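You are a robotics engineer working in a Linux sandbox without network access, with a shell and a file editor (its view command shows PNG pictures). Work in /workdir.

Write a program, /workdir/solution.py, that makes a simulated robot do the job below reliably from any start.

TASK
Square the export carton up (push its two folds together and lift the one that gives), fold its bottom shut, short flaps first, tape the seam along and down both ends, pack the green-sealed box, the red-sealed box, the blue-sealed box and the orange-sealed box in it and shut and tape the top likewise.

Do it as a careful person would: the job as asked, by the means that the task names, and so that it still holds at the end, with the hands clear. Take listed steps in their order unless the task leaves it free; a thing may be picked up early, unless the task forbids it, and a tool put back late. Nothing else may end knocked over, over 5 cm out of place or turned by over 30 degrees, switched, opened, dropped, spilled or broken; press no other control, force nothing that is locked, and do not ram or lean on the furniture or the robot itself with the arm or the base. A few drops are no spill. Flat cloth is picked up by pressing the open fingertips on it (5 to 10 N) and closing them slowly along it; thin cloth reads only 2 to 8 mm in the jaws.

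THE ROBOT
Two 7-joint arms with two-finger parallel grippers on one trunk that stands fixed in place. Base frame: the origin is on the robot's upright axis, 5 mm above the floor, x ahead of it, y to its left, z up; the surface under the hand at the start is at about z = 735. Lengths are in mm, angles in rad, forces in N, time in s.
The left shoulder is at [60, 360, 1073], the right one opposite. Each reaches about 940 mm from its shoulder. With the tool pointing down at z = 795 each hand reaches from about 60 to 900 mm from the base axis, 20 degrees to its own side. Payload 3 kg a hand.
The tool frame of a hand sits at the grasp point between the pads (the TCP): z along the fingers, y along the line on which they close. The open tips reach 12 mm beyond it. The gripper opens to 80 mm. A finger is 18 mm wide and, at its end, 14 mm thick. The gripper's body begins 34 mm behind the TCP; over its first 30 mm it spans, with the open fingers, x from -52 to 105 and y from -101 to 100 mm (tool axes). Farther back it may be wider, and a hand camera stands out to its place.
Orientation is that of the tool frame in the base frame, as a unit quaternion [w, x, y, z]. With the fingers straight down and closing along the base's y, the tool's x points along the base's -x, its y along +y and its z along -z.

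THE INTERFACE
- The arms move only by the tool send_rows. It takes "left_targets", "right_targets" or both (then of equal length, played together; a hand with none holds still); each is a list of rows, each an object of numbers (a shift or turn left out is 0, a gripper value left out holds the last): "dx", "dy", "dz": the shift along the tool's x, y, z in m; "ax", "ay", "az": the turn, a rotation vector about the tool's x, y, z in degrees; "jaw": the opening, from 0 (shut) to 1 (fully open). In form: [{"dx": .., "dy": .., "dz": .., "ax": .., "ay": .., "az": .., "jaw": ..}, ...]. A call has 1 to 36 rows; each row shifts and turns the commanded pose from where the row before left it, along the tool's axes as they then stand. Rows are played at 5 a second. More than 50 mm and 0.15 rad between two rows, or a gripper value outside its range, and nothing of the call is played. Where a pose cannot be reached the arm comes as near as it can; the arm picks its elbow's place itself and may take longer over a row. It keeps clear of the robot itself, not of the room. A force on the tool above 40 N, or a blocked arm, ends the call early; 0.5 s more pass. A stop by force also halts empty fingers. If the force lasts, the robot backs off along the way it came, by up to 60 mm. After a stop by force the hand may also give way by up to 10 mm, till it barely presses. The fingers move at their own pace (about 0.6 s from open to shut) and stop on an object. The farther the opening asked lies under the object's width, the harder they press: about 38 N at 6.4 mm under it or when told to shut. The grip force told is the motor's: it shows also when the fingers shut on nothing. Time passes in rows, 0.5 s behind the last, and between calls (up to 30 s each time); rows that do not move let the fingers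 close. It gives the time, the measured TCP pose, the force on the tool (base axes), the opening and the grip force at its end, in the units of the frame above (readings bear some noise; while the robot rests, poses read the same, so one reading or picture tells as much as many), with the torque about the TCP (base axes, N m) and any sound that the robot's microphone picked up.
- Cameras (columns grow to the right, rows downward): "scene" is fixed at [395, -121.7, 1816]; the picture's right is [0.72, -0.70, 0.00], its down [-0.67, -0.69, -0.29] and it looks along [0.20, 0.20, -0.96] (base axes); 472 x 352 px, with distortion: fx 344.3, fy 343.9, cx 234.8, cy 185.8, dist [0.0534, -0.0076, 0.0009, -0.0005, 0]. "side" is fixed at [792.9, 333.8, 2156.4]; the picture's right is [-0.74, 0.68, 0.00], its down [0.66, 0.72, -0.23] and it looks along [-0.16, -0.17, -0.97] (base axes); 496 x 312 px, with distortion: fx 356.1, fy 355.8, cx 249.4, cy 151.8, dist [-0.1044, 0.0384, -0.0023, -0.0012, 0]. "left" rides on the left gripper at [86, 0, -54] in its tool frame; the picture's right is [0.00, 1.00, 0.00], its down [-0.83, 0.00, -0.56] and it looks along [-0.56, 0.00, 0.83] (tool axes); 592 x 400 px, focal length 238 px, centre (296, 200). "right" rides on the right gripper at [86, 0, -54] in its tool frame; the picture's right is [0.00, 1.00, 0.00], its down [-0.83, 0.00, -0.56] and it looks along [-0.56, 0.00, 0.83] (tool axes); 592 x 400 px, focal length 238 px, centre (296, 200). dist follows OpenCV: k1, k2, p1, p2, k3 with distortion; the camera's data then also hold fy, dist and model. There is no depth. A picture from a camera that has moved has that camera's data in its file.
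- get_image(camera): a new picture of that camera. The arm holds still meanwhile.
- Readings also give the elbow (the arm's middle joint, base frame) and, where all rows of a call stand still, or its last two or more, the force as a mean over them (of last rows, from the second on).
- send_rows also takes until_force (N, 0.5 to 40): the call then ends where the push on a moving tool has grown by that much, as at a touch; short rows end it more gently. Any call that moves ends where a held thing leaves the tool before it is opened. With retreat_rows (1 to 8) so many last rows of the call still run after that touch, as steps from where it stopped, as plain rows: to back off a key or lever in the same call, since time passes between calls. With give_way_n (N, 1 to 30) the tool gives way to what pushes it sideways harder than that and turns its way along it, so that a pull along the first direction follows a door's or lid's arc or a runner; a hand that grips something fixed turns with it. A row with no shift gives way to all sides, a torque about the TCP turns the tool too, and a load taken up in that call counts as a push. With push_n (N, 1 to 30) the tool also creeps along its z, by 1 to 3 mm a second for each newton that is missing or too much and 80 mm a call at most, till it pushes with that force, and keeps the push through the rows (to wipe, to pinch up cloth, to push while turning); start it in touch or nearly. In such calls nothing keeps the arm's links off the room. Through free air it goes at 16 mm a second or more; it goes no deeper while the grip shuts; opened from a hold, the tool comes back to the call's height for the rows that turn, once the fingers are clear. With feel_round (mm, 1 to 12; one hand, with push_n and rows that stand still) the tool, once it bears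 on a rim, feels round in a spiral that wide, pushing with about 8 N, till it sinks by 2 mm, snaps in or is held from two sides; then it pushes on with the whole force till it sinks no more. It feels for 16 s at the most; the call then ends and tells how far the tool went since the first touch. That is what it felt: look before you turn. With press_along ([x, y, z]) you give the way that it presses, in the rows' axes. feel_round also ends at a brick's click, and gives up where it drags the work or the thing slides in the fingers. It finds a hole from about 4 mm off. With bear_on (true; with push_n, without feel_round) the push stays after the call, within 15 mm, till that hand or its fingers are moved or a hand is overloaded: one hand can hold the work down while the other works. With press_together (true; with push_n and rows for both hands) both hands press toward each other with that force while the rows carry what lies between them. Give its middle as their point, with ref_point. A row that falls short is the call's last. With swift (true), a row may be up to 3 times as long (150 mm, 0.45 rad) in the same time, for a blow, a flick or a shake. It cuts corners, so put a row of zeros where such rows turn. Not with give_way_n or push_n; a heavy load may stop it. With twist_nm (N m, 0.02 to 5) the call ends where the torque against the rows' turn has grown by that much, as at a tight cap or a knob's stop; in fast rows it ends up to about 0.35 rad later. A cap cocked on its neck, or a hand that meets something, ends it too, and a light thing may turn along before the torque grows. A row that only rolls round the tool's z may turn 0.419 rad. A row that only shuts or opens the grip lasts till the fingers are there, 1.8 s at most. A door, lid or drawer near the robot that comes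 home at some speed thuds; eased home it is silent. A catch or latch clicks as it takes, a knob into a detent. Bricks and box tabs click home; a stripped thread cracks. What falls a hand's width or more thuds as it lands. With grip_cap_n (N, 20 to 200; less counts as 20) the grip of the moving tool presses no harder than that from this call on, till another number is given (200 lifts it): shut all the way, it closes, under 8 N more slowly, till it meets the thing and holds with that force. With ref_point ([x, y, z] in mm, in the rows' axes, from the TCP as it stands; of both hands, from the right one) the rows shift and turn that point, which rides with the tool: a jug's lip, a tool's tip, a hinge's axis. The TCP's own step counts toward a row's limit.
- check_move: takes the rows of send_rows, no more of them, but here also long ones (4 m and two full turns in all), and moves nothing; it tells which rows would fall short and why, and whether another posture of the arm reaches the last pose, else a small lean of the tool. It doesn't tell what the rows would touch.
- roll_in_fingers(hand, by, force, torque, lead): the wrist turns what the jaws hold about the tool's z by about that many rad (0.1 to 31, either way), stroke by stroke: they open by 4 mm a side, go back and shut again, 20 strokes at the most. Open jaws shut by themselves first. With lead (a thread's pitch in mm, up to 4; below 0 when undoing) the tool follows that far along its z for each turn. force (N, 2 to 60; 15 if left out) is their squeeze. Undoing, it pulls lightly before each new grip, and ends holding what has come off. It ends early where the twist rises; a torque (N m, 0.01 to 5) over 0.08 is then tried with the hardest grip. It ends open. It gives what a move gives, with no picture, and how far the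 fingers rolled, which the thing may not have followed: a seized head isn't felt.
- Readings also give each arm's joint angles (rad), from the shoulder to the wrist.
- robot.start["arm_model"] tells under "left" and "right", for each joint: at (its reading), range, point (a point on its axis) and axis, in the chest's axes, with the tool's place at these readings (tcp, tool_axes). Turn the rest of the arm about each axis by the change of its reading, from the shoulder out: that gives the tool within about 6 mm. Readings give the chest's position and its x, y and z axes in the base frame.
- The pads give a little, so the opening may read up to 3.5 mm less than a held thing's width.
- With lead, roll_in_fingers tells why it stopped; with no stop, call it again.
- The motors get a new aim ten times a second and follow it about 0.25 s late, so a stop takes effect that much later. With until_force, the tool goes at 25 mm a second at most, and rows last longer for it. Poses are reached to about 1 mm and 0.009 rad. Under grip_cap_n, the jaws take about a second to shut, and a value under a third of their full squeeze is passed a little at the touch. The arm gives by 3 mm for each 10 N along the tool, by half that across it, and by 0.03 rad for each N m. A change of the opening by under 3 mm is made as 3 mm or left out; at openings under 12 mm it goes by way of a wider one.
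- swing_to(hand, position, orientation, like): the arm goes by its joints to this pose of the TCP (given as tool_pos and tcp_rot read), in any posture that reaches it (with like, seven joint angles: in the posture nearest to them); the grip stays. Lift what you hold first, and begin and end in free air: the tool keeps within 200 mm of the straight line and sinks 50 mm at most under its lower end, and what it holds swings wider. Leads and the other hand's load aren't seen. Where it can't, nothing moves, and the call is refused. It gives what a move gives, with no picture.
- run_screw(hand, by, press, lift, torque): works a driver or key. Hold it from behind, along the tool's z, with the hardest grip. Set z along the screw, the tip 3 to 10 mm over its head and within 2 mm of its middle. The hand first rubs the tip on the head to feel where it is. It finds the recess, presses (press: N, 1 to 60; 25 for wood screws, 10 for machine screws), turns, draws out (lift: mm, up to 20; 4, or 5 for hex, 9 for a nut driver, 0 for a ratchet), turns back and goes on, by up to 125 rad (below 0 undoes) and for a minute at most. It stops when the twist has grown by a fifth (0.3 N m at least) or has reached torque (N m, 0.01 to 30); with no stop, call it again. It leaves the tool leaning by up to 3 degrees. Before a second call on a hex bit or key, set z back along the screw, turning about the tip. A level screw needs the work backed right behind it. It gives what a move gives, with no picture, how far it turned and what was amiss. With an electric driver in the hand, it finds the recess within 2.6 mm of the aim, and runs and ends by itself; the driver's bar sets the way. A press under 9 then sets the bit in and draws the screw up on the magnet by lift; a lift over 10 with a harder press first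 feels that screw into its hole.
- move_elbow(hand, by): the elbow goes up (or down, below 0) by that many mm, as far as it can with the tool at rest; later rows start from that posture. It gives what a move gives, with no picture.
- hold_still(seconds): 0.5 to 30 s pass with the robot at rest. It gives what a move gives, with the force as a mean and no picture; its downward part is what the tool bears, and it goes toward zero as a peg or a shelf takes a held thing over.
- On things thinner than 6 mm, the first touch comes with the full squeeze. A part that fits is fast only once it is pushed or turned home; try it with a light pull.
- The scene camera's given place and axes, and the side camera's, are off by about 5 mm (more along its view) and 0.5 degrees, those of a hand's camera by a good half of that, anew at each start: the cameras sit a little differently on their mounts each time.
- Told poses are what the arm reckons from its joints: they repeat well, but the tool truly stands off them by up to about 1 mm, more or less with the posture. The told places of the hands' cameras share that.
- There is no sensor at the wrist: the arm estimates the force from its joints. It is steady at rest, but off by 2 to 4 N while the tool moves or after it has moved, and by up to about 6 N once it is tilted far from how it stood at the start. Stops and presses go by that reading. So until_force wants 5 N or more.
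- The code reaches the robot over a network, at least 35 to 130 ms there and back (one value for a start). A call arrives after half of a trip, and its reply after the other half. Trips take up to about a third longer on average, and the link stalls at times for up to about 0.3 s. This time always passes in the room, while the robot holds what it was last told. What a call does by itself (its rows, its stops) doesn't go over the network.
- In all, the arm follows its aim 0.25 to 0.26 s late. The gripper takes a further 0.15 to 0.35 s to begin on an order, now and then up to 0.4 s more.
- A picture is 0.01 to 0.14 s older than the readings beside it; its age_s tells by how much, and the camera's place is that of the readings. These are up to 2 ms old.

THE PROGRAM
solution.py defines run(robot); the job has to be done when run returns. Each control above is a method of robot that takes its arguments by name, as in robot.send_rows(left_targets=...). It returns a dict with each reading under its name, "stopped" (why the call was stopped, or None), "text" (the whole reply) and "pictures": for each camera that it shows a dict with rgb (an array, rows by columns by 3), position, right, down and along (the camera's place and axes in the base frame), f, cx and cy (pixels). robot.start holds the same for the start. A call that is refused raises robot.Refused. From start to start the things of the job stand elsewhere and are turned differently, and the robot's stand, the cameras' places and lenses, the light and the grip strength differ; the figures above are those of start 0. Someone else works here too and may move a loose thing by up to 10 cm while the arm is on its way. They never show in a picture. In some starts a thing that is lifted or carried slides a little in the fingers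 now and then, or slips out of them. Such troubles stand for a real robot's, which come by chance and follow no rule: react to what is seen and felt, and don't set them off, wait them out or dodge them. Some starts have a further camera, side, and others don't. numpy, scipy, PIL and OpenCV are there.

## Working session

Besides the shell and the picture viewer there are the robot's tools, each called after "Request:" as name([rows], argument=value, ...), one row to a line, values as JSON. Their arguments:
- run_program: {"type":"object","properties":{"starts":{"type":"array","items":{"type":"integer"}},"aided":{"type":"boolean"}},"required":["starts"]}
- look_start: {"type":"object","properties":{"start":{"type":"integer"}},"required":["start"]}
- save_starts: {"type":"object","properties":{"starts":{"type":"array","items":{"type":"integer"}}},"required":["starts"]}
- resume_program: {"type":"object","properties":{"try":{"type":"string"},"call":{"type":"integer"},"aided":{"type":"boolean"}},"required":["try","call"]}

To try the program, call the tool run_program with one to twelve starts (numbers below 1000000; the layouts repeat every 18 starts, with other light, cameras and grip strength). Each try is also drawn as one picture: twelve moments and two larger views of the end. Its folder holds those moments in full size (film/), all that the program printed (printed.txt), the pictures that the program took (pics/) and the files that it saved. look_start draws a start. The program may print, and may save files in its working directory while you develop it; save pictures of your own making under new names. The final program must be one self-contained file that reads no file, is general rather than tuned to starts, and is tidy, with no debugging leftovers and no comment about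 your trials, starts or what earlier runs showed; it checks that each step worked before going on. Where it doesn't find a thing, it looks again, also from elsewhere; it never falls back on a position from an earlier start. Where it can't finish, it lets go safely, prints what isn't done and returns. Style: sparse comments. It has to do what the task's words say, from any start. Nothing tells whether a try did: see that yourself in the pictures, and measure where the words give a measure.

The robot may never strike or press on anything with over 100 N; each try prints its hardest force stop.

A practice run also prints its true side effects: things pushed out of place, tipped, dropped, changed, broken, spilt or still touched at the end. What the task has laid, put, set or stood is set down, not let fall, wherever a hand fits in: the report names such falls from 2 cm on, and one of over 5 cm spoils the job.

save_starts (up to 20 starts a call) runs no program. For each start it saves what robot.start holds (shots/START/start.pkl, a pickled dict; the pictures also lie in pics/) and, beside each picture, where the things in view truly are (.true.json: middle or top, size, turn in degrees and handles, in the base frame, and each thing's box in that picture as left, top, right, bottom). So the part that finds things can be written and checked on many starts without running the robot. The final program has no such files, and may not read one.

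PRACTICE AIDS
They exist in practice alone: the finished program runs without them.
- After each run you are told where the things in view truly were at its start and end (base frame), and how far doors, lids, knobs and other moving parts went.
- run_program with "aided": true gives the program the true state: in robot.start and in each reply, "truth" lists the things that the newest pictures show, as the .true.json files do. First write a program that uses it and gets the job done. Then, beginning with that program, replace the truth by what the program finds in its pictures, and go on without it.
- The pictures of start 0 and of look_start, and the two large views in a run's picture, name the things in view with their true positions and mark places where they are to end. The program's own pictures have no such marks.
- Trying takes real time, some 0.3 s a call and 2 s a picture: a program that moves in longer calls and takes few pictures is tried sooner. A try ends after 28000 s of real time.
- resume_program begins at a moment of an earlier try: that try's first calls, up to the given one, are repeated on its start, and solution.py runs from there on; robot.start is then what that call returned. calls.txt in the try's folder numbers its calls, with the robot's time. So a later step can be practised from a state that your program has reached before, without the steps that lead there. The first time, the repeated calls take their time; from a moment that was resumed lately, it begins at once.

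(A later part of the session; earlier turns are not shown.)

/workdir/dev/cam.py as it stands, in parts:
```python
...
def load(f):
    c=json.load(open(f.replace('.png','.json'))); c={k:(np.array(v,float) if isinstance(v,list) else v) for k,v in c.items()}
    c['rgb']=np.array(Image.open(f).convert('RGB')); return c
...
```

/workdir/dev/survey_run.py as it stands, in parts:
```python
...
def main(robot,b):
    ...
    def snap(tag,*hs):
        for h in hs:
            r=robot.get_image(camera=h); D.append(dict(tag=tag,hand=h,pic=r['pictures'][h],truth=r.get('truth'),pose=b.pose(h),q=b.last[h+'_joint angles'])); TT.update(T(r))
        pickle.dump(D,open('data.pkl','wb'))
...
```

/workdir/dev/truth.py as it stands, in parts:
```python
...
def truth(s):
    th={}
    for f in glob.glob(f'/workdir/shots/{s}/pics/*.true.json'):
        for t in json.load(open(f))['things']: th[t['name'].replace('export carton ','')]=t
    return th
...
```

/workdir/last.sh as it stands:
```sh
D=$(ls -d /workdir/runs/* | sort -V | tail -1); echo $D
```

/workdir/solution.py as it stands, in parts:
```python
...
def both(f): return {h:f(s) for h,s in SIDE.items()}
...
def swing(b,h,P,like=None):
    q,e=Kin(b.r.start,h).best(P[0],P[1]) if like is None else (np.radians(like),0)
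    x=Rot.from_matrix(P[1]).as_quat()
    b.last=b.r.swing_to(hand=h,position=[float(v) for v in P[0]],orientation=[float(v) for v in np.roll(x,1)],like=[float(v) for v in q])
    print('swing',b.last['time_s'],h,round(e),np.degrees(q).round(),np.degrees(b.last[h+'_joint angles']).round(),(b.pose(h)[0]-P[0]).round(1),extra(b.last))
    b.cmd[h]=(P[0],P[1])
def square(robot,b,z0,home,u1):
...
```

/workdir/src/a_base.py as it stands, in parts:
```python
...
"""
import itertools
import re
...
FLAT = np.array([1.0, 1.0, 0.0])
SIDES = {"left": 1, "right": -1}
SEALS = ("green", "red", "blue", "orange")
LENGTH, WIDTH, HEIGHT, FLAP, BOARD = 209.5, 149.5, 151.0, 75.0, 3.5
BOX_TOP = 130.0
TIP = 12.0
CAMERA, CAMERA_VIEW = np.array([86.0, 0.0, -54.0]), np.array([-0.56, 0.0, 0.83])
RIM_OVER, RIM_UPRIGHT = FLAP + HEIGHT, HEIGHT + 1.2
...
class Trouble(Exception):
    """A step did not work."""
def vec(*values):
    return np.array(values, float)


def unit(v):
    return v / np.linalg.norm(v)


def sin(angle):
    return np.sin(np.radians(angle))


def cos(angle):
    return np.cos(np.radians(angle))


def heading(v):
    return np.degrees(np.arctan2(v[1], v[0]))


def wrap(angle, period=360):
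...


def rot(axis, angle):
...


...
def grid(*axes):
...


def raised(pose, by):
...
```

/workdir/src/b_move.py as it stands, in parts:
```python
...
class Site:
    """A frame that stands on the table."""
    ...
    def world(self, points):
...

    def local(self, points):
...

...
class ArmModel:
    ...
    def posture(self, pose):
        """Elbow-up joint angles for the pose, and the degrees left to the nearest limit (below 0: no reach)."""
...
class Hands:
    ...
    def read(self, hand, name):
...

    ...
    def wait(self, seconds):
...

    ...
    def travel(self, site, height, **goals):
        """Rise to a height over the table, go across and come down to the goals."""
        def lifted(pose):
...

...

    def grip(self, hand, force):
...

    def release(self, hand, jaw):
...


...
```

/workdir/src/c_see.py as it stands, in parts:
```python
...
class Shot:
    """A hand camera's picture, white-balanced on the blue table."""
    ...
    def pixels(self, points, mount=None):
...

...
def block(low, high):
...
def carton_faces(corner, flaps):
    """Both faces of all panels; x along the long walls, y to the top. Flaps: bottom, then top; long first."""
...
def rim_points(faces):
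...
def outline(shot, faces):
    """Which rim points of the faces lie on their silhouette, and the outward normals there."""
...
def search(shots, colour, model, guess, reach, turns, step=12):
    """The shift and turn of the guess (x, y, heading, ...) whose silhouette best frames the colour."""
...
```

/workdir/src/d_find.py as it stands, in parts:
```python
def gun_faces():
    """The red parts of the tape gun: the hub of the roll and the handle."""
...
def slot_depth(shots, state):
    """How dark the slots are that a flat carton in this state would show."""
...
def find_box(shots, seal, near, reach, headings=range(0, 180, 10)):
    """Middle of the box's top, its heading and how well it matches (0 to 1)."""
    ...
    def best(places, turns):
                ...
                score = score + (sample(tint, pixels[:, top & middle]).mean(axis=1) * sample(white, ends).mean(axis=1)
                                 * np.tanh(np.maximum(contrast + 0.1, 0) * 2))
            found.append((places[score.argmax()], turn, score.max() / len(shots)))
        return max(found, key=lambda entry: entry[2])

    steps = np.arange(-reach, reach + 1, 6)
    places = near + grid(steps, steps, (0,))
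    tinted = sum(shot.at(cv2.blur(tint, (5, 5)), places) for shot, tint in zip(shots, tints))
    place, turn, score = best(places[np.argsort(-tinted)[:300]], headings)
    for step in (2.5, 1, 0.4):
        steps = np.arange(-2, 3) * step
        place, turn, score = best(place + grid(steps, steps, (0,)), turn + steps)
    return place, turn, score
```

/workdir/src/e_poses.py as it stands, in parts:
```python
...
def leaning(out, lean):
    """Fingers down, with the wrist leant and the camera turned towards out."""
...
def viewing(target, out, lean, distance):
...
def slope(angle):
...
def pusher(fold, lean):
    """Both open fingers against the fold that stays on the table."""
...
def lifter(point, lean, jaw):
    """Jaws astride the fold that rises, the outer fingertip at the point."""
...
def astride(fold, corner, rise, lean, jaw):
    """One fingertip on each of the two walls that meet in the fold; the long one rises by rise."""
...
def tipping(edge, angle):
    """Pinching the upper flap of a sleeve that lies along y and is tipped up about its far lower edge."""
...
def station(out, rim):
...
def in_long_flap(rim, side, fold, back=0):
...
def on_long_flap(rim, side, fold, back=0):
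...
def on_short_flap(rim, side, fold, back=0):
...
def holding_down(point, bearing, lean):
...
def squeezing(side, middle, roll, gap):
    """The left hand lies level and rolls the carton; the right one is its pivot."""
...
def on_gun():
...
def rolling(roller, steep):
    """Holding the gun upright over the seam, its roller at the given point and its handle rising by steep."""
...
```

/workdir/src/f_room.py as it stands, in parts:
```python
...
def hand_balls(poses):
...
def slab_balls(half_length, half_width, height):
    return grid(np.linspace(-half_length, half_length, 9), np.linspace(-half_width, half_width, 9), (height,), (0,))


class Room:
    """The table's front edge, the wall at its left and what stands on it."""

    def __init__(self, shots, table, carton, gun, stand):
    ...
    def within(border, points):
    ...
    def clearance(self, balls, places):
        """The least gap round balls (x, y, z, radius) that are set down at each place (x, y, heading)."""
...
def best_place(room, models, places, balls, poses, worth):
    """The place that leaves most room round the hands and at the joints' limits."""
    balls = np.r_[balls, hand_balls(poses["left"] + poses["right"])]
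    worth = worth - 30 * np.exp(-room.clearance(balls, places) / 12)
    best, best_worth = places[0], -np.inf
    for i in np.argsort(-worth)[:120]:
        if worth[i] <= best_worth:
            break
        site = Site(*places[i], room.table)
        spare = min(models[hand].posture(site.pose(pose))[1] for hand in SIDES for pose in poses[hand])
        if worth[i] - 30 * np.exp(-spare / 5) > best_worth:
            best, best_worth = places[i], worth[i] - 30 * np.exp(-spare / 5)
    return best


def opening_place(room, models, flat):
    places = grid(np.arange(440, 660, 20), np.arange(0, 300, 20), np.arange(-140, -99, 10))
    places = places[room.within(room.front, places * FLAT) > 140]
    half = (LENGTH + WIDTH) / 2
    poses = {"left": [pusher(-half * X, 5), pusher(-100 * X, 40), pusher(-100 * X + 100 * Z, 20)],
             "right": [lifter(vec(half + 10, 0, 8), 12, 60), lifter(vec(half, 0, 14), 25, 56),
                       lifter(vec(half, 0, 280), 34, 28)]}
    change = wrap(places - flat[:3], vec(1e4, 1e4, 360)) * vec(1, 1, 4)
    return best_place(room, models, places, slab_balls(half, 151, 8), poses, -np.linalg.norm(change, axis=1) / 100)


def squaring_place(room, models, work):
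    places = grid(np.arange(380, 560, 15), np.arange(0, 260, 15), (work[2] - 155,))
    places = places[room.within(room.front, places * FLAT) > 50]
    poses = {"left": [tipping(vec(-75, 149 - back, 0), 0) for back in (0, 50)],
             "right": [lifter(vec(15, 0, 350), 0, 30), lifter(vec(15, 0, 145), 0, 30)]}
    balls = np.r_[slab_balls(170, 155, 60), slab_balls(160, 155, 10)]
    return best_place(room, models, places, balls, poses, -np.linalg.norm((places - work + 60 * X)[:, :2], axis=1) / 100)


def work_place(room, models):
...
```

View /workdir/v/a.png

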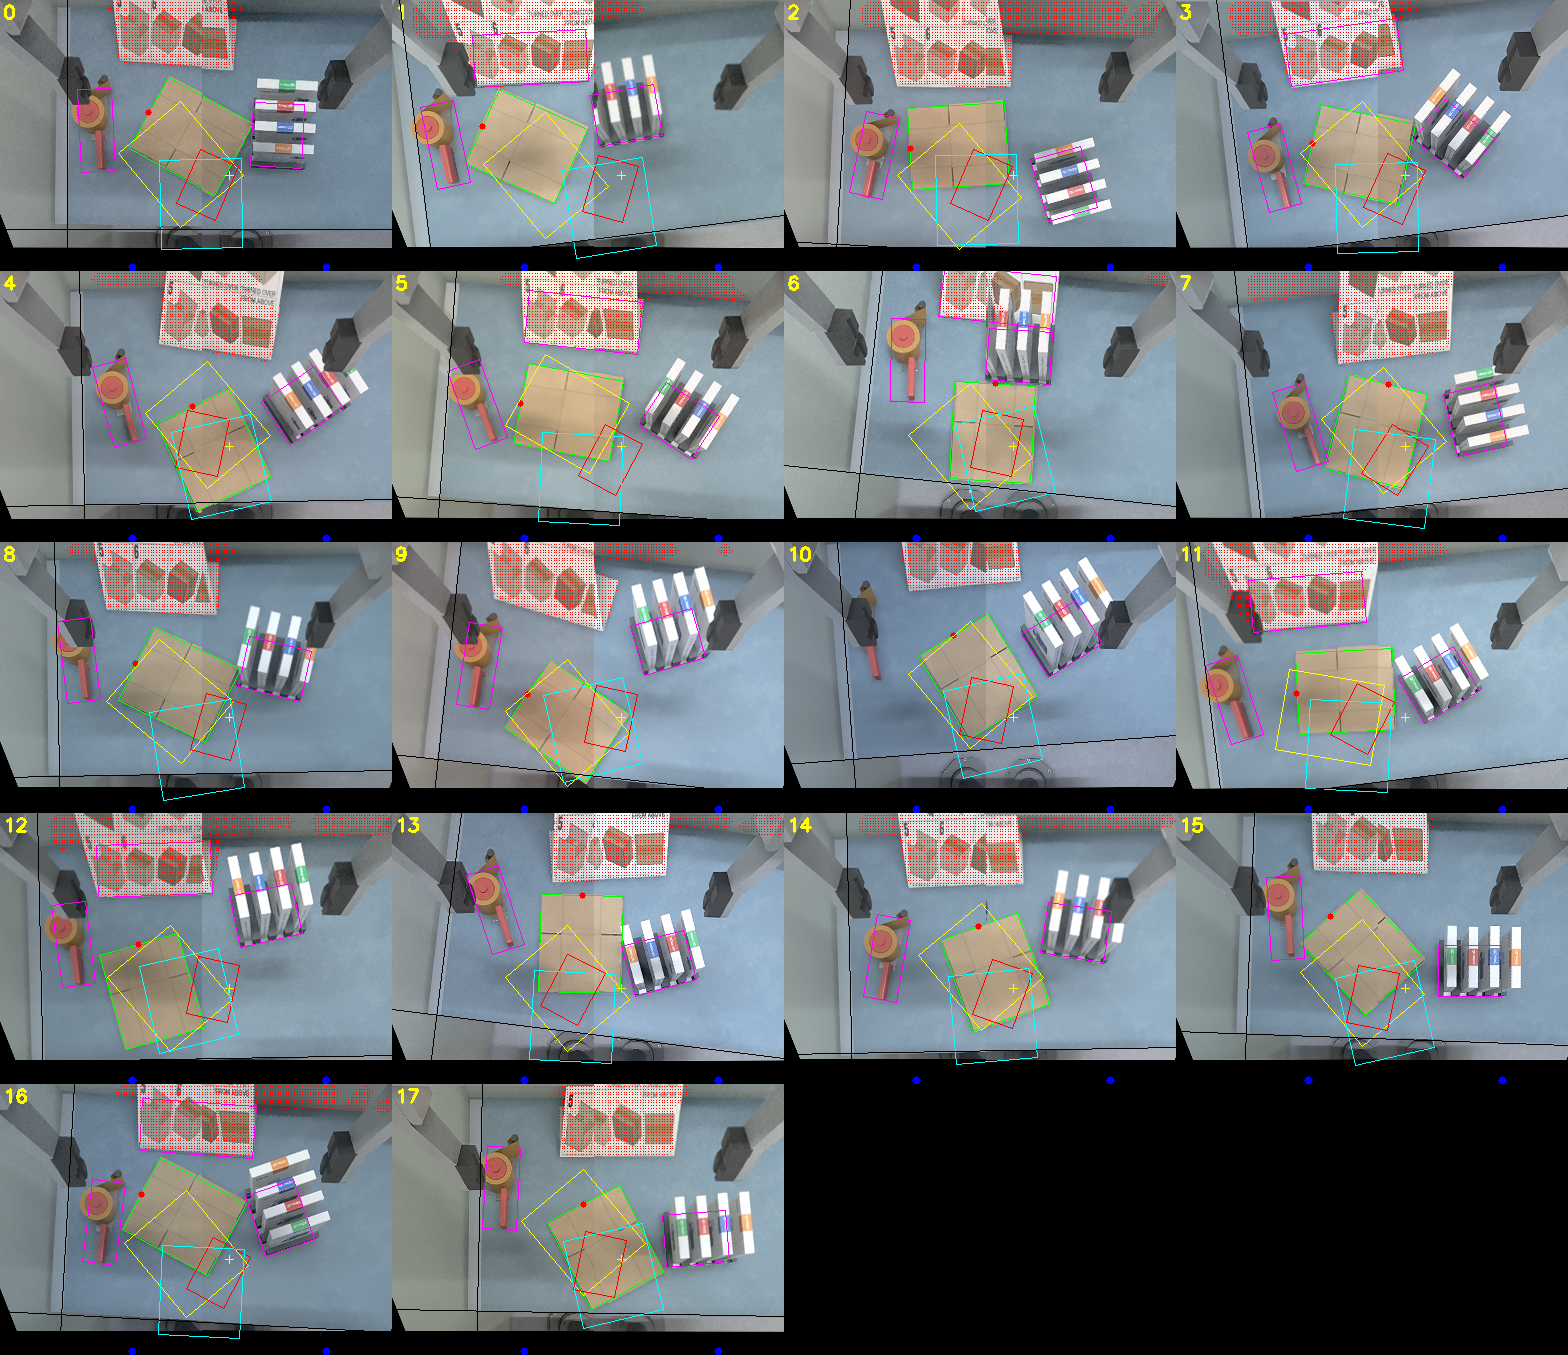

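```bash
cd /workdir && python3 - <<'E'
s=open('src/f_room.py').read()
s=s.replace("-room.clearance(balls, places) / 12","-room.clearance(balls, places) / 8")
a=s.index("def opening_place"); b=s.index("def squaring_place")
s=s[:a]+'''def opening_place(room, models, here):
    places = np.r_[[here], grid(np.arange(440, 660, 20), np.arange(0, 300, 20), (here[2], -138, -125, -110))]
    places = places[(room.within(room.front, places * FLAT) > 140) & (abs(places[:, 2] + 114) < 31)]
    poses = {"left": [pusher(-HALF_FLAT * X, 5), pusher(-100 * X, 40), pusher(-150 * X + 100 * Z, 20)],
             "right": [lifter(vec(HALF_FLAT + 10, 0, 8), 12, 60), lifter(vec(HALF_FLAT, 0, 14), 25, 56),
                       lifter(vec(HALF_FLAT, 0, 280), 34, 28)]}
    change = abs(places - here)
    effort = np.linalg.norm(change, axis=1) / 150 + 3 * change.any(axis=1) + 2 * (change[:, 2] > 0)
    return best_place(room, models, places, FLAT_BALLS, poses, -effort)


def slide_via(room, here, goal):
    """Where to slide the flat carton, unturned, so that both legs of its way to the goal are clear."""
    vias = np.r_[[here, (*goal[:2], here[2])], here + grid(range(-180, 61, 30), range(-120, 121, 30), (0,))]
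    ways = np.concatenate([np.linspace(here, vias, 8), np.linspace(vias, goal, 8)])
    gaps = room.clearance(FLAT_BALLS, ways.reshape(-1, 3)).reshape(16, -1)
    cost = np.exp(-gaps / 8).sum(axis=0) + np.linalg.norm(np.diff(ways, axis=0), axis=2).sum(axis=0) / 300
    if goal[2] != here[2]:
        cost += np.exp((75 - gaps[8]) / 25) / 3
    cost[2:] += 0.3
    return vias[cost.argmin()]


def dragging_hands(room, here, goal):
    """One fingertip on the carton's middle to shift it, or two on its flaps to turn it as well."""
    if goal[2] == here[2]:
        return {"left": (TIP * Z, leaning(rot(Z, 150 - here[2]) @ X, 0), 0)}
    way = np.linspace(here, goal, 5)
    choices = []
    for spots in itertools.permutations(grid((-125, -70, 70, 125), (-110, 110), (TIP,)), 2):
        across = spots[0] - spots[1]
        apart = min((rot(Z, place[2]) @ across)[1] for place in way)
        poses = {hand: (spot, leaning(side * unit(across), 4), 0) for (hand, side), spot in zip(SIDES.items(), spots)}
        gap = room.clearance(hand_balls(poses.values()), way).min()
        choices.append((min(apart, 230) + 6 * min(gap, 20) - Site(*here).world(spots[1])[0] / 10, poses))
    return max(choices, key=lambda choice: choice[0])[1]


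'''+s[b:]
s=s.replace('''(height,), (0,))

''','''(height,), (0,))


FLAT_BALLS = slab_balls(HALF_FLAT, HEIGHT / 2 + FLAP, 8)

''').replace("half_length, 9)","half_length, 13)").replace("half_width, 9)","half_width, 11)").replace("np.arange(380, 560, 15)","np.arange(410, 560, 15)")
open('src/f_room.py','w').write(s)
s=open('src/a_base.py').read()
s=s.replace("BOX_TOP = 130.0","HALF_FLAT, FLAT_TOP = (LENGTH + WIDTH) / 2, 12.4\nBOX_TOP = 130.0")
open('src/a_base.py','w').write(s)
s=open('src/d_find.py').read()
s=s.replace('''    for step in (2.5, 1, 0.4):
        steps = np.arange(-2, 3) * step
        place, turn, score = best(place + grid(steps, steps, (0,)), turn + steps)
    return place, turn, score
''','''    steps = np.arange(-5, 6, 2)
    return best(place + grid(steps, steps, (0,)), turn + steps)


def fit_box(shot, top, turn):
    ends = np.array([block((23 * side, -12.5, 0), (82.5 * side, 12.5, 0))[4] for side in (1, -1)])

    def model(state):
        return Site(*state, top[2]).world(ends)

    guess, palest = vec(*top[:2], turn), shot.rgb.min(axis=2)
    shot.masks["white"] = np.clip(2 * palest / shot.at(palest, model(guess).mean(axis=1)).mean() - 1, 0, 1)
    state = fit([shot], "white", model, guess, (4, 4, 3))[0]
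    return vec(*state[:2], top[2]), state[2]


def carton_model(lie, table):
    """State: x, y, heading, corner angle, height error and the eight flaps' folds."""
    def model(state):
        corner = state[3]
        axes, height = {"flat": (np.eye(3), BOARD + WIDTH / 2 * sin(corner)),
                        "lying": (rot(Y, corner - 180), BOARD + LENGTH / 2 * sin(corner)),
                        "over": (rot(X, -90), RIM_OVER - HEIGHT / 2),
                        "upright": (rot(X, 90), RIM_UPRIGHT - HEIGHT / 2)}[lie]
        return Site(*state[:3], table + height + state[4]).world(carton_faces(corner, state[5:]) @ axes.T)

    return model
''').replace("    place, turn, score = best(places[","    place, turn, _ = best(places[")
open('src/d_find.py','w').write(s)
E
cat > src/g_job.py <<'E'
# ---------------------------------------------------------------- the job

def flap_folds(bottom=(0, 0), top=(0, 0)):
    """Folds of all flaps from those of each end's long and short ones."""
    return vec(*bottom, *bottom, *top, *top)


def require(condition, otherwise):
    if not condition:
        raise Trouble(otherwise)


class Job:
    def __init__(self, robot):
        self.hands = Hands(robot)
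        self.eyes = {hand: Eye() for hand in SIDES}
        self.table = 738.0
        self.tries = 0
        self.lie, self.carton, self.folds = "flat", None, flap_folds()
        self.gun, self.boxes = None, {}
        self.survey, self.room, self.work = [], None, None

    @property
    def bench(self):
        return Site(z=self.table)

    @property
    def site(self):
        return Site(*self.carton[:3], self.table)

    @property
    def rim(self):
        return RIM_UPRIGHT if self.lie == "upright" else RIM_OVER

    def move(self, **ways):
        return self.hands.move(self.site, **ways)

    def shots(self, *hands):
        return [Shot(self.hands.robot.get_image(camera=hand)["pictures"][hand], self.eyes[hand],
                     self.hands.pose(hand) + (self.hands.jaw(hand),)) for hand in hands or SIDES]

    def overview(self, *hands):
        """Go to where the cameras see the whole table; to another such place at each new try."""
        shift = (vec(0, 0, 0), vec(-60, 50, -30), vec(40, -60, -20))[self.tries % 3]
        goals = {hand: (vec(505, 100 + 200 * SIDES[hand], 400) + shift, leaning(-X, -14), 80) for hand in hands or SIDES}
        self.hands.travel(self.bench, 370, **goals)

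    def stations(self):
        self.hands.travel(self.site, self.rim + 130,
                          **both(lambda side: station(rot(Z, 15 * (self.tries % 2)) @ Y * side, self.rim)))

    def see_carton(self, *hands):
        """Measure the carton afresh and tell how far it has moved."""
        shots, model, flat = self.shots(*hands), carton_model(self.lie, self.table), self.lie == "flat"
        guess = np.r_[self.carton[:4], 0, self.folds]
        spread = np.r_[20, 20, 8, 4, 0, np.where((self.folds == 0) | (self.folds == 90), 0 if flat else 2.5, 10)]
        state, match = fit(shots, "brown", model, guess, spread)
        if match < 0.8:
            guess = search(shots, "brown", model, guess, 130, range(-36, 37, 6), 10)
            state, match = max((state, match), fit(shots, "brown", model, guess, spread), key=lambda found: found[1])
        require(match > 0.6, f"the carton does not look as it should (match {match:.2f})")
        moved = np.linalg.norm((state - self.carton)[:3] * vec(1, 1, 3))
        self.carton = state
        return moved

    @staticmethod
    def close_in(go, see):
        """Approach a thing until it is still where it was last seen."""
        for _ in range(4):
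            go()
            if see() < 15:
                return
        raise Trouble("a thing keeps moving")

    def inspect(self):
        self.close_in(self.stations, self.see_carton)

    def feel_down(self, hand, depth, force=8):
        return self.hands.move(**{hand: raised(self.hands.aim[hand], -depth)}, step=2, until_force=force)

    # finding the things

    def find_carton(self):
        self.overview()
        shots, model = self.shots(), carton_model("flat", self.table)
        spread = np.r_[30, 30, 10, 0, 10, np.zeros(8)]
        guess = search(shots, "brown", model, np.r_[580, 130, 0, 2.1, 0, self.folds], 340, range(-220, -40, 6))
        state, match = fit(shots, "brown", model, guess, spread)
        require(match > 0.35, "no flat carton is in view")
        state[2] = max(state[2] - vec(0, 180), key=lambda turn: slot_depth(shots, vec(*state[:2], turn, self.table + state[4])))
        middle = (vec(*state[:2], 0) + vec(520, 80, 0)) / 2
        for bearing, aside, lean in ((130, 70, -8), (70, 10, 0)):
            self.hands.move(self.bench, **both(
                lambda side: viewing(middle + side * aside * Y, rot(Z, side * bearing) @ X, lean, 400)))
            shots += self.shots()
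        state = self.calibrate(shots, state, spread)
        self.carton, self.survey = state, shots
        self.overview("right")
        tips = dragging_hands(None, state, state)
        self.press_on_carton(tips)
        self.table = self.hands.pose("left")[0][2] - TIP - FLAT_TOP
        self.overview("left")
        self.calibrate(shots, state, spread * (np.arange(13) < 3))

    def calibrate(self, shots, guess, spread):
        eyes = list(self.eyes.values())
        state, match = fit(shots, "brown", carton_model("flat", self.table), guess, spread, eyes)
        require(match > 0.85, "the views of the flat carton disagree")
        for eye, mount in zip(eyes, state[13:].reshape(2, 6)):
            eye.mount = mount
        self.table += state[4]
        return np.r_[state[:4], 0, self.folds]

    def see_gun(self, reach=130):
        def model(state):
            return Site(*state, self.table).world(gun_faces())

        shots = self.shots("left")
        guess = vec(660, 490, 0) if self.gun is None else self.gun
        state, match = fit(shots, "red", model, search(shots, "red", model, guess, reach, range(-48, 49, 8), 8), (9, 9, 5))
        require(match > 0.45, "the tape gun is not in view")
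        self.gun = state
        self.survey += shots
        return np.linalg.norm((state - guess) * vec(1, 1, 3))

    def over_gun(self):
        self.hands.travel(Site(*self.gun, self.table), 330, left=viewing(vec(0, -30, 30), X, -24, 290))

    def find_gun(self):
        self.hands.travel(self.bench, 370, left=viewing(vec(620 + 60 * self.tries, 370, 0), -X, -8, 500))
        self.see_gun(280)
        self.close_in(self.over_gun, self.see_gun)
        self.overview("left")

    def view_from_above(self, hand, point):
        out = unit((self.hands.models[hand].points[0] - point) * FLAT)
        views = [viewing(self.bench.local(point), out, lean, 290 + 30 * self.tries) for lean in range(-15, 31, 5)]
        view = max(views, key=lambda pose: min(self.spare(hand, [self.bench.pose(pose)]), 10))
        self.hands.travel(self.bench, 330, **{hand: view})

    def spare(self, hand, poses):
        return min(self.hands.models[hand].posture(pose)[1] for pose in poses)

    def find_boxes(self):
        self.overview("right")
        shots = self.shots("right")
        near, _, score = max((find_box(shots, seal, vec(650, -150, self.table + BOX_TOP), 350) for seal in SEALS),
                             key=lambda found: found[2])
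        require(score > 0.3, "no sealed box is in view")
        self.view_from_above("right", near)
        shots = self.shots("right")
        for seal in SEALS:
            self.see_box(shots, seal, near, 260)
        self.survey += shots
        self.overview("right")

    def see_box(self, shots, seal, near, reach):
        top, turn, score = find_box(shots, seal, near, reach)
        require(score > 0.35, f"the {seal}-sealed box is not in view")
        self.boxes[seal] = fit_box(shots[0], top, turn)
        return np.linalg.norm(top - near)

    def map_room(self):
        tops, turns = zip(*self.boxes.values())
        stand = Site(*np.mean(tops, axis=0)[:2], turns[1], self.table)
        self.room = Room(self.survey, self.table, carton_model("flat", self.table)(self.carton),
                         Site(*self.gun, self.table), stand)
        self.work = work_place(self.room, self.hands.models)

    # squaring the carton up

    def press_on_carton(self, tips):
        hover = {hand: raised(tip, 170) for hand, tip in tips.items()}
        self.close_in(lambda: self.hands.travel(self.site, 200, **hover), self.see_carton)
        self.move(**{hand: raised(tip, 35) for hand, tip in tips.items()}, step=20)
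        for hand in tips:
            require(self.feel_down(hand, 50), "the fingertip did not meet the carton")

    def make_room(self):
        """Slide the flat carton to where both hands fit beside its folds."""
        for _ in range(6):
            self.overview()
            self.see_carton()
            here = self.carton[:3]
            goal = opening_place(self.room, self.hands.models, here)
            if (goal == here).all():
                return
            via = slide_via(self.room, here, goal)
            goal = goal if np.linalg.norm(via - here) < 35 else via
            tips = dragging_hands(self.room, here, goal)
            self.press_on_carton(tips)
            if np.linalg.norm(self.carton[:3] - here) < 15:
                held = {hand: (self.site.local(self.hands.aim[hand][0]) - 4 * Z, tip[1]) for hand, tip in tips.items()}
                way = [Site(*place, self.table) for place in np.linspace(self.carton[:3], goal + unit(goal - here) * 3, 6)]
                self.hands.move(**{hand: [site.pose(pose) for site in way] for hand, pose in held.items()}, step=8, turn=2)
        raise Trouble("the flat carton would not slide clear")

    def open_carton(self):
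        """Push the folds together, lift the one that gives and pinch it."""
        near, far = -HALF_FLAT * X, HALF_FLAT * X
        self.close_in(lambda: self.hands.travel(self.site, 220, left=pusher(near + vec(90, 0, 220), 20),
                                                right=lifter(far + vec(0, 0, 220), 12, 60)), self.see_carton)
        self.move(left=[pusher(near + vec(-10, 0, 80), 5), pusher(near + vec(-5, 0, 25), 5)],
                  right=[lifter(far + vec(8, 0, 80), 12, 60), lifter(far + vec(5, 0, 25), 12, 60)], step=20)
        self.move(left=pusher(near + vec(-4, 0, 1), 5), right=lifter(far + vec(4, 0, 8), 12, 60), step=5)
        self.move(left=pusher(near + vec(17, 0, -1), 5), right=lifter(far + vec(-17, 0, 10), 12, 60), step=2)

        def hinged(corner, press):
            rising = far + (BOARD + WIDTH * sin(corner)) * Z
            sliding = far - (LENGTH + WIDTH * cos(corner)) * X
            return (pusher(sliding + press * X, np.interp(corner, (20, 70), (5, 43))),
                    lifter(rising - press * unit(rising - sliding - 2 * Z), 12, 60))

        def tilted(corner, rise, jaw):
            span = LENGTH * slope(rise) + WIDTH * slope(rise + corner)
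            rising, lean = far + (6 + span[2]) * Z, 25 + rise / 4.5
            hook = lifter(rising - 24 * slope(90 - lean) + 2 * X, lean, jaw)
            return (pusher(far + (1 - span[0]) * X, min(43, 8 + rise)),
                    astride(rising, corner, rise, lean, jaw) if rise > 20 else hook)

        def follow(pairs, **pace):
            self.move(**dict(zip(SIDES, map(list, zip(*pairs)))), **pace)

        follow([hinged(corner, np.interp(corner, (8, 22, 45, 60), (17, 12, 6, 4)))
                for corner in (4, 8, 14, 22, 32, 45, 60)], step=5, turn=3)
        follow([hinged(*stage) for stage in ((45, 1), (30, -1), (20, -4), (15, -8))], step=8)
        self.move(right=lifter(far + vec(-6, 0, 14), 25, 56), step=5)
        follow([tilted(*stage) for stage in ((20, 0, 50), (30, 8, 45), (34, 18, 40), (34, 28, 34), (32, 40, 28))], step=7)
        backing = self.site.local(self.hands.aim["left"][0])
        follow([((backing - 2 * i * X, leaning(X, -43)), tilted(32, 40, 28)[1][:2] + (0,)) for i in range(6)],
               grip_cap_n=20)
        self.hands.loaded.add("right")
        require(5 < self.hands.jaw("right") < 14, "the carton's fold is not in the fingers")
        self.move(left=pusher(vec(-150, 0, 100), 20), right=lifter(vec(60, 0, 380), 0, 0), step=15)

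    def square_up(self):
        """Stand the opened sleeve on one fold and press the other down past square, so that it stays square."""
        self.make_room()
        self.open_carton()
        place = squaring_place(self.room, self.hands.models, self.work)
        spot, hands = Site(*place, self.table), self.hands
        aside = self.site.pose(pusher(vec(-200, 0, 360), 0))
        hands.move(left=[aside, (vec(600, max(aside[0][1], 380), aside[0][2]), aside[1])])
        hands.move(spot, right=[lifter(380 * Z, 0, 0), lifter(350 * Z, 0, 0)], step=20)
        require(self.feel_down("right", 50, 6) and hands.jaw("right") > 5, "the sleeve did not come down on its fold")
        hands.release("right", 34)

        def diamond(corner):
            span = LENGTH * X + WIDTH * slope(corner)
            top, rise = np.linalg.norm(span) * Z, 90 - np.degrees(np.arctan2(span[2], span[0]))
            if corner < 75:
                return top - PALM * Z, lifter(top, 0, 0)[1], 14 + 100 * sin(corner / 2) / cos(corner / 2)
            return astride(top - Z, corner, rise, (90 - rise - corner / 2) * 0.6, np.interp(corner, (80, 120), (76, 30)))

        hands.move(spot, right=[diamond(corner) for corner in (25, 35, 45, 55, 65)], step=2)
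        hands.move(spot, right=[diamond(corner) for corner in (80, 90, 100, 110, 120, 135)], step=5)
        hands.wait(12)
        hands.move(spot, right=[astride(vec(-WIDTH, 0, BOARD) + LENGTH * slope(180 - corner), corner, 180 - corner, -10, 30)
                                for corner in (125, 110, 95, 85)], step=8)
        self.lie = "lying"
        self.carton = np.r_[spot.world(-WIDTH / 2 * X)[:2], place[2], 91, 0, self.folds]

    def stand_up(self):
        """Tip the sleeve onto its top flaps by one bottom flap and turn it to the place of work."""
        hands, edge = self.hands, 149 * Y
        self.overview("right")
        self.see_carton()
        require(abs(self.carton[3] - 90) < 12, "the sleeve did not stay square")
        hands.travel(self.site, 370, right=viewing(vec(0, 30, 110), rot(Z, 20) @ Y, 5, 430))
        hands.travel(self.site, 340, left=raised(tipping(edge - 60 * Y, 0), 130)[:1] + (leaning(X, 0), 40))
        hands.swing("left", self.site.pose(raised(tipping(edge - 50 * Y, 0), 90)))
        self.close_in(lambda: self.move(left=tipping(edge - 50 * Y, 0)), self.see_carton)
        edge = edge - LENGTH / 2 * cos(self.carton[3]) * X
        self.move(left=tipping(edge, 0), step=10)
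        require(2 < hands.grip("left", 20) < 6, "the flap is not in the fingers")
        pivot = self.site.local(vec(*self.work[:2], self.table)) - 106 * Y
        self.move(left=[tipping(edge + (pivot - edge + 15 * Z) * part, 36 * part) for part in np.linspace(0, 1, 8)],
                  step=12, turn=3)
        self.move(left=[tipping(pivot - 2 * Z, angle) for angle in (36, 45, 55, 65, 75, 85)] + [tipping(pivot, 90)],
                  step=6, turn=2)
        start = Site(*self.work[:2], self.carton[2] + 90, self.table)
        held = start.local(hands.aim["left"][0]), start.axes.T @ hands.aim["left"][1]
        way = [Site(*self.work[:2], turn, self.table) for turn in np.linspace(self.carton[2] + 90, self.work[2] + 3, 12)]
        hands.move(left=[site.pose(raised(held, 12)) for site in way] + [way[-1].pose(raised(held, 2))], step=8, turn=4)
        hands.release("left", 30)
        self.lie = "over"
        self.carton[:4] = *self.work, 90

    # flaps

    def set_folds(self, long, short):
        self.folds = flap_folds((long, short)) if self.lie == "over" else flap_folds((90, 90), (long, short))

    def check_flaps(self, what):
        self.inspect()
        require(abs(self.carton[5:] - self.folds).max() < 28, f"the {what} did not stay folded")

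    def spread_long_flaps(self):
        """Crease the long flaps outward, out of the way of the short ones and of the hands."""
        self.inspect()
        rim = self.rim
        self.move(**both(lambda side: [raised(in_long_flap(rim, side, -30), 60), raised(in_long_flap(rim, side, 0, 10), 50),
                                       in_long_flap(rim, side, 0, 10)]), step=20)
        self.set_folds(-50, 0)
        self.move(**both(lambda side: [in_long_flap(rim, side, fold) for fold in range(-30, -91, -15)]), step=5)
        self.hands.wait(3)
        self.move(**both(lambda side: [in_long_flap(rim, side, fold) for fold in (-60, -30)]), step=10)
        self.check_flaps("spread flaps")

    def fold_short_flaps(self):
        """Over an empty carton they are creased well past level; over the boxes there is no room for that."""
        self.inspect()
        rim, empty = self.rim, self.lie == "over"
        folds = np.linspace(25, 150 if empty else 106, 9)
        self.move(**both(lambda side: [station(rot(Z, 45) @ Y * side, rim - 20), raised(on_short_flap(rim, side, 0, 15), 60),
                                       on_short_flap(rim, side, 0, 15)]), step=20)
        self.set_folds(-50, 85 if empty else 60)
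        self.move(**both(lambda side: [on_short_flap(rim, side, fold) for fold in folds]), step=5)
        self.hands.wait(28)
        self.move(**both(lambda side: [on_short_flap(rim, side, fold) for fold in folds[-2:1:-2]]
                         + [raised(on_short_flap(rim, side, 0), 60), station(rot(Z, 45) @ Y * side, rim - 20)]), step=12)
        self.check_flaps("short flaps")

    def fold_long_flaps(self):
        self.inspect()
        rim = self.rim
        above = both(lambda side: raised(on_long_flap(rim, side, -58, 15), 80))
        beside = both(lambda side: on_long_flap(rim, side, -58, 15))
        rising = both(lambda side: [on_long_flap(rim, side, fold) for fold in (-40, -20, 0, 20, 40, 55)])
        if self.lie == "over":
            self.move(**above)
            self.move(**beside, step=20)
            self.move(**rising, step=5)
        else:
            # The left hand keeps the short flaps down until the first long one covers them.
            high, low, down = (holding_down(vec(0, 40, rim + height), 90, 20) for height in (90, 45, -2))
            self.move(left=[high, low], right=[above["right"], beside["right"]], step=20)
            self.move(left=down, step=5)
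            self.move(right=rising["right"], step=5)
            self.move(left=[high, above["left"], beside["left"]], step=15)
            self.move(left=rising["left"], step=5)
        self.set_folds(50, 80)
        self.move(**both(lambda side: [on_long_flap(rim, side, fold) for fold in (70, 90)]), step=5)
        self.hands.wait(25)
        self.move(**both(lambda side: [on_long_flap(rim, side, fold) for fold in (60, 30)]), step=10)
        self.check_flaps("long flaps")

    # taping

    def tape(self):
        """Roll the tape up the near end, along the seam and down the far end, then tip the gun to cut it."""
        hands = self.hands
        self.inspect()
        top = self.rim + BOARD
        self.close_in(self.over_gun, self.see_gun)
        rest = Site(*self.gun, self.table)
        hands.move(rest, left=raised(on_gun(), 70) + (50,), step=20)
        hands.move(rest, left=on_gun(), step=10)
        require(abs(hands.grip("left", 200) - 22) < 3, "the gun's handle is not in the fingers")
        hands.move(rest, left=raised(on_gun(), 100), step=10)

        def roller(x, z, steep):
            return rolling(vec(x, 0, top + z + 2), steep)

        def holder(x, y, z):
            return holding_down(vec(x, y, top + z), *((-90, 45) if y else (-45, 30)))

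        ready = self.site.pose(roller(-160, 30, 90))
        lifted = rest.pose(raised(on_gun(), 100))
        way = [lifted, (lifted[0] + vec(-40, -60, 200), lifted[1]), (vec(450, 300, self.table + 420), ready[1])]
        hands.move(left=way + [ready], step=25, turn=5)
        self.see_carton("right")
        self.move(right=holder(55, 0, 80))
        self.move(right=holder(55, 0, -6), step=8)
        self.move(left=roller(-132, -70, 92), step=20)
        hands.heard = ""
        for x, z in ((-114, -70), (-114, -40), (-114, -3), (-112, 2), (-108, 6), (-102, 7), (-68, 7)):
            self.move(left=roller(x, z, 92), step=3)
        self.move(right=[holder(55, 0, 40), holder(0, -62, 25)], step=15)
        self.move(right=holder(0, -62, -6), step=5)
        for x, steep in ((-28, 80), (32, 60), (62, 50), (87, 42), (102, 42)):
            self.move(left=roller(x, 7, steep), step=3, turn=2)
        for x, z in ((108, 6), (114, 2), (116, -3), (117, -10), (117, -40), (117, -68)):
            self.move(left=roller(x, z, 42), step=3)
        for steep in (47, 51, 55, 59):
            if "snap" not in hands.heard:
                self.move(left=roller(118 + max(0, steep - 53) * 0.4, -68, steep), turn=2)
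        cut = "snap" in hands.heard
        self.move(left=roller(150, -55, 56), step=5)
        self.move(left=[roller(150, 20, 70), roller(100, 60, 90)], right=[holder(0, -62, 20), station(-Y, top)], step=15)
        hands.move(left=way[::-1], step=25, turn=5)
        hands.move(rest, left=on_gun(), step=8)
        hands.release("left", 50)
        hands.move(rest, left=raised(on_gun(), 150), step=20)
        self.set_folds(90, 90)
        require(cut, "the tape was not cut")
        self.check_flaps("taped flaps")

    # turning over and packing

    def turn_over(self):
        hands = self.hands
        self.inspect()
        low, high = 101 * Z, 128 * Z

        def holds(middle, roll, gap):
            return both(lambda side: squeezing(side, middle, roll, gap))

        for hand, pose in holds(high + 170 * Z, 0, 50).items():
            hands.swing(hand, self.site.pose(pose))
        self.move(**holds(high + 60 * Z, 0, 20), step=20)
        self.move(**holds(high, 0, 15), step=20)
        self.move(**holds(high, 0, -4.5), step=4)
        squeeze = (hands.read("left", "force") - hands.read("right", "force")) @ self.site.axes[:, 1] / 2
        require(squeeze > 6, "the carton is not between the hands")
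        air = vec(15, 0, 300)
        stages = [(high + 20 * Z, 0), (air, 0)] + [(air, roll) for roll in range(6, 181, 6)] + [(low + 15 * Z, 180)]
        self.move(**both(lambda side: [squeezing(side, *stage, -4.5) for stage in stages]), step=10)
        self.move(**holds(low - Z, 180, -4.5), step=2)
        self.lie = "upright"
        self.set_folds(0, 0)
        self.move(**holds(low, 180, 15), step=4)
        self.move(**both(lambda side: [squeezing(side, low + 60 * Z, 180, 20), squeezing(side, air, 180, 50)]), step=20)
        for hand, side in SIDES.items():
            hands.swing(hand, self.site.pose(station(side * Y, self.rim + 30)))
        self.inspect()

    def plan_pick(self, seal):
        """The hand and its poses at the box, lifting it and over the carton; leant only as far as reach demands."""
        top, turn = self.boxes[seal]
        plans = []
        for hand, end, lean in itertools.product(("right", "left"), (0, 180), (0, 12, 24)):
            out, offset = rot(Z, turn + end) @ X, 10 + 0.6 * lean
            grasp = top - offset * out, leaning(out, -lean)
            clear = grasp[0] + 145 * Z - 2 * lean * out
            reach = (clear - self.hands.models[hand].points[0]) * FLAT
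            aloft = clear + 105 * Z - unit(reach) * max(0, np.linalg.norm(reach) - 680 - 2 * lean)
            way = [grasp, raised(grasp, 45), (clear, grasp[1]), (aloft, grasp[1])]
            for out in (-X, X):
                inside = (lean / 2 - 4 - offset) * out + (BOX_TOP + 4) * Z, leaning(out, -lean)
                spare = self.spare(hand, way + [self.site.pose(raised(inside, up)) for up in (0, 246)])
                plans.append((min(spare, 12) - lean / 6 - 3 * (hand == "left") - out[0] / 4, hand, way, inside))
        return max(plans, key=lambda plan: plan[0])[1:]

    def pack(self, seal):
        hands, count = self.hands, SEALS.index(seal)
        hand = self.plan_pick(seal)[0]
        other = "left" if hand == "right" else "right"
        hands.travel(self.site, 340, **{other: viewing(100 * Z, rot(Z, 20 * SIDES[other]) @ Y * SIDES[other], 20, 520)})
        self.close_in(lambda: self.view_from_above(hand, self.boxes[seal][0]),
                      lambda: self.see_box(self.shots(hand), seal, self.boxes[seal][0], 130))
        chosen, way, inside = self.plan_pick(seal)
        require(chosen == hand, "the box now lies better for the other hand")
        hands.move(**{hand: [way[2] + (46,), way[1]]}, step=25)
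        hands.move(**{hand: way[0]}, step=8)
        require(abs(hands.grip(hand, 25) - 24) < 3, f"the {seal}-sealed box is not in the fingers")
        hands.move(**{hand: way[1]}, step=8)
        hands.move(**{hand: way[2:]}, step=20)
        self.see_carton(other)

        def at(y, z):
            return inside[0] + vec(0, y, z), inside[1]

        # Each box first shoves those before it to the wall, then backs off to leave the fingers room.
        entry, shove = (-44, 60 - 25 * count) if count else (10, 10)
        final = shove - 21 if count else entry
        self.move(**{hand: [at(entry, 246), at(entry, 160)]}, step=25)
        self.move(**{hand: at(entry, 40)}, step=10)
        self.move(**{hand: [at(max(entry, -36), 14), at(shove, 14), at(final, 14)]}, step=5)
        self.feel_down(hand, 15)
        hands.release(hand, 29)
        self.move(**{hand: [at(final, 40), at(0, 170)]}, step=15)
        top, _, score = find_box(self.shots(hand), seal, self.site.world((BOX_TOP + 4) * Z), 70)
        require(score > 0.2, f"the {seal}-sealed box is not in the carton")

    def back_off(self):
        """Set down what is held and take both hands up."""
        hands = self.hands
        hands.aim = {hand: hands.pose(hand) for hand in SIDES}
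        for hand in list(hands.loaded):
            hands.loaded.discard(hand)
            if hands.jaw(hand) > 2:
                self.feel_down(hand, hands.aim[hand][0][2] - self.table - 25)
            hands.release(hand, hands.jaw(hand) + 20)
        hands.move(**{hand: raised(pose, np.clip(self.table + 340 - pose[0][2], 0, 340))
                      for hand, pose in hands.aim.items()}, step=15)

    def steps(self):
        def shut(end):
            return [(f"fold the short {end} flaps", self.fold_short_flaps),
                    (f"fold the long {end} flaps", self.fold_long_flaps), (f"tape the {end}", self.tape)]

        return [("find the carton", self.find_carton), ("find the tape gun", self.find_gun),
                ("find the boxes", self.find_boxes), ("choose a place to work", self.map_room),
                ("square the carton up", self.square_up), ("stand it bottom up", self.stand_up),
                ("spread the long bottom flaps", self.spread_long_flaps), *shut("bottom"),
                ("turn the carton over", self.turn_over), ("spread the long top flaps", self.spread_long_flaps),
                *[(f"pack the {seal}-sealed box", functools.partial(self.pack, seal)) for seal in SEALS], *shut("top")]


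E
sed -i 's/^import itertools/import functools\nimport itertools/; s/^TIP = 12.0/TIP, PALM = 12.0, 34.0/' src/a_base.py
cat > src/z_dev.py <<'E'
# ---- DEV ONLY
import builtins, pickle, base64, zlib, sys, traceback
np.set_printoptions(precision=1,suppress=True,linewidth=250)
def print(*a):
    with open('log.txt','a') as f: builtins.print(*a,file=f)
I=lambda v:'['+' '.join(str(int(round(x))) for x in v)+']'
class Spy:
    def __init__(s,r): s.r=r; s.start=r.start; s.Refused=r.Refused; s.n=CALL0; s.truth={}; s.pics=0
    def __getattr__(s,name):
        def f(**k):
            s.n+=1; r=getattr(s.r,name)(**k)
            if name=='get_image': s.pics+=1; s.truth.update({t['name'].replace('export carton ',''):t for t in r.get('truth',[])})
            else:
                s.truth={}
                fr=[x for x in traceback.extract_stack() if hasattr(Job,x.name) and x.name not in('move','close_in')]
                hs=[h for h in SIDES if h+'_targets' in k or k.get('hand')==h] or SIDES
                ex=[l[:200] for l in r['text'].split('\n') if l and not l.startswith(('time_s','left_','right_','chest','stops so','left joints allow','right joints allow'))]
                o=''
                for h in hs:
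                    q=np.degrees(r[h+'_joint angles']); lim=np.degrees(np.array(s.start['arm_model'][h]['range']).T) if 'arm_model' in s.start else LIM
                    odd=abs(q[2])>20 or min((q-lim[0]).min(),(lim[1]-q).min())<3
                    o+=f" {h[0]} F{I(r[h+'_force'])} w{r[h+'_gripper_width']:.1f}"+(f" Q{I(q)}" if odd else '')
                    if h=='left' and fr and 'tape' in fr[-1].name and JOB.carton is not None: o+=f" T{r[h+'_torque']@JOB.site.axes[:,1]:.2f}"
                th=[t for t in r.get('truth',[]) if t['name'].endswith('left wall')]
                print(f"  {s.n} {fr[-1].name if fr else ''}"+o,f"th{th[0]['now']:.0f}" if th and fr and fr[-1].name in('square_up','open_carton','follow') else '',*ex)
            return r
        return f
LIM=np.array([[-164,-99,-164,6,-164,-33,-209],[164,99,164,174,164,179,119]])
def true_carton(t):
    th=None
    for n in('left wall','right wall','back wall'):
        if n in t: th=t[n]['now'] if n!='back wall' else 180-t[n]['now']
    d=vec(WIDTH*cos(th),0,WIDTH*sin(th)); C=vec(LENGTH,0,0); M={'left wall':d,'back wall':C+d,'right wall':C}; n=vec(sin(th),0,-cos(th))*1.75
    for e,s in(('top',1),('bottom',-1)):
        M.update({f'front {e} flap':C/2+s*75.5*Y-1.75*Z,f'back {e} flap':C/2+d+s*75.5*Y+1.75*Z,f'left {e} flap':d/2+s*72*Y-n,f'right {e} flap':C+d/2+s*72*Y+n})
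    a=np.array([M[n] for n in M if n in t]); q=np.array([t[n]['pivot'] for n in M if n in t]); R=Rotation.align_vectors(q-q.mean(0),a-a.mean(0))[0].as_matrix()
    return q.mean(0)-R@a.mean(0)+R@(C+d)/2,R,th
def spy_on():
    global fit
    _fit=fit
    def fit(*a,**k):
        r=_fit(*a,**k); fit.last=(a,r); return r
    def wrap_(name,tell):
        old=getattr(Job,name)
        def new(self,*a,**k):
            try: return old(self,*a,**k)
            finally:
                try: print('*',name,f'p{self.hands.robot.pics} m{fit.last[1][1]:.2f}',*tell(self,self.hands.robot.truth,*a))
                except Exception as e: print('*',name,'?',repr(e))
        setattr(Job,name,new)
    def carton(self,t,*a):
        (shots,_,model,*_),(s,m)=fit.last; yield s[:5]; yield I(s[5:13])
        if m<.8:
            ims=[]
            for x in shots[:2]:
                im=np.uint8(np.clip(x.rgb-8,0,255)).copy()
                for p in x.pixels(rim_points(model(s[:13]))[outline(x,model(s[:13]))[0]]): cv2.circle(im,tuple(np.int32(np.clip(p+.5,-1e4,1e4)).tolist()),1,(255,0,0),-1)
                ims.append(im)
            cv2.imwrite(f'fit{self.hands.robot.pics}.png',np.hstack(ims)[...,::-1])
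        if t:
            c,R,th=true_carton(t); yaw=heading(R[:,1])-90 if self.lie=='lying' else heading(R[:,0])
            yield 'err'; yield np.r_[(vec(*s[:2],0)-c*FLAT)@rot(Z,s[2])[:,:2],wrap(s[2]-yaw,180)]; yield f'th{th:.0f} z{c[2]-self.table:.1f}'
            yield ' '.join(f"{''.join(w[0] for w in n.split()[:2])}{v['now']:.0f}" for n,v in sorted(t.items()) if 'flap' in n and abs(v['now'])>2.5 and abs(v['now']-90)>1)
    def gun(self,t,*a):
        yield self.gun; g=t.get('red tape gun')
        if g: yield 'err'; yield (self.gun-vec(*g['centre'][:2],g['yaw']))@rot(Z,g['yaw']); yield f"z{g['centre'][2]-self.table:.1f}"
    def box(self,t,shots,seal,*a):
        p,a=self.boxes[seal]; yield seal; yield I(np.r_[p,a]); g=t.get(seal+'-sealed box')
        if g: yield 'err'; yield (p-g['centre']-63*Z)@rot(Z,a)
    wrap_('see_carton',carton); wrap_('calibrate',carton); wrap_('see_gun',gun); wrap_('see_box',box)
def run(robot):
    global JOB
    spy_on(); robot=Spy(robot)
    if STATE:
        JOB=job=Job.__new__(Job); first,d=pickle.loads(zlib.decompress(base64.b64decode(STATE))); job.__dict__=unpack(d); job.hands.robot=robot; job.hands.reply=robot.start if 'left_force' in robot.start else job.hands.reply
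    else: JOB=job=Job(robot); first=0
    for i,(name,step) in enumerate(job.steps()):
        if i<first: continue
        pickle.dump((robot.n,i,pack(job.__dict__)),open(f'state{i}.pkl','wb'))
        if i>LAST: break
        print('==',i,name,'call',robot.n,'t',job.hands.reply['time_s'],job.work if i==4 else '')
        try:
            if RETRY:
                if not job.attempt(name,step): print('FAILED',name); return
            else: step()
        except Exception as e:
            print('FAILED',name,repr(e) if isinstance(e,Trouble) else traceback.format_exc())
            for c in('left','right','scene'): robot.get_image(camera=c)
            return
    print('DONE t',job.hands.reply['time_s'])
def pack(o):
    if isinstance(o,dict): return {k:pack(v) if k not in('robot','pictures','survey') else [] for k,v in o.items()}
    if isinstance(o,(list,tuple)): return type(o)(pack(v) for v in o)
    if type(o).__name__ in('Hands','Eye','Site','Room','ArmModel'): return {'__cls':type(o).__name__,**pack(o.__dict__)}
    return o
def unpack(o):
    if isinstance(o,dict):
        d={k:unpack(v) for k,v in o.items() if k!='__cls'}
        if '__cls' not in o: return d
        c=globals()[o['__cls']]; x=c.__new__(c); x.__dict__=d; return x
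    if isinstance(o,(list,tuple)): return type(o)(unpack(v) for v in o)
    return o
E
cat > build.py <<'E'
# build.py [final] | [last=N] [from=RUNDIR:STEP] [retry]
import sys,glob,pickle,base64,zlib
a=dict((x.split('=')+[1])[:2] for x in sys.argv[1:])
s=''.join(open(f).read() for f in sorted(glob.glob('/workdir/src/[a-y]_*.py')))
if 'final' not in a:
    st,n='',0
    if 'from' in a:
        d,i=a['from'].split(':'); n,i,o=pickle.load(open(f'/workdir/runs/{d}/state{i}.pkl','rb')); st=base64.b64encode(zlib.compress(pickle.dumps((i,o)))).decode(); print('resume',d,'call',n)
    s+=f"\nSTATE={st!r}\nCALL0={n}\nLAST={a.get('last',99)}\nRETRY={'retry' in a}\n"+open('/workdir/src/z_dev.py').read()
open('/workdir/solution.py','w').write(s.rstrip()+'\n'); compile(s,'solution.py','exec')
E
cat > lg.sh <<'E'
# lg.sh [NNN|-] [grep pattern]
cd /workdir; n=$(basename $(bash last.sh) | cut -d_ -f1); [ -n "$1" ] && [ "$1" != - ] && n=$1
for d in $(ls -d runs/${n}* | sort -V); do echo "#### $d"; grep -E "${2:-.}" $d/log.txt | cut -c1-${3:-220}; done
E
python3 build.py last=5
```

```text
(no output)
```

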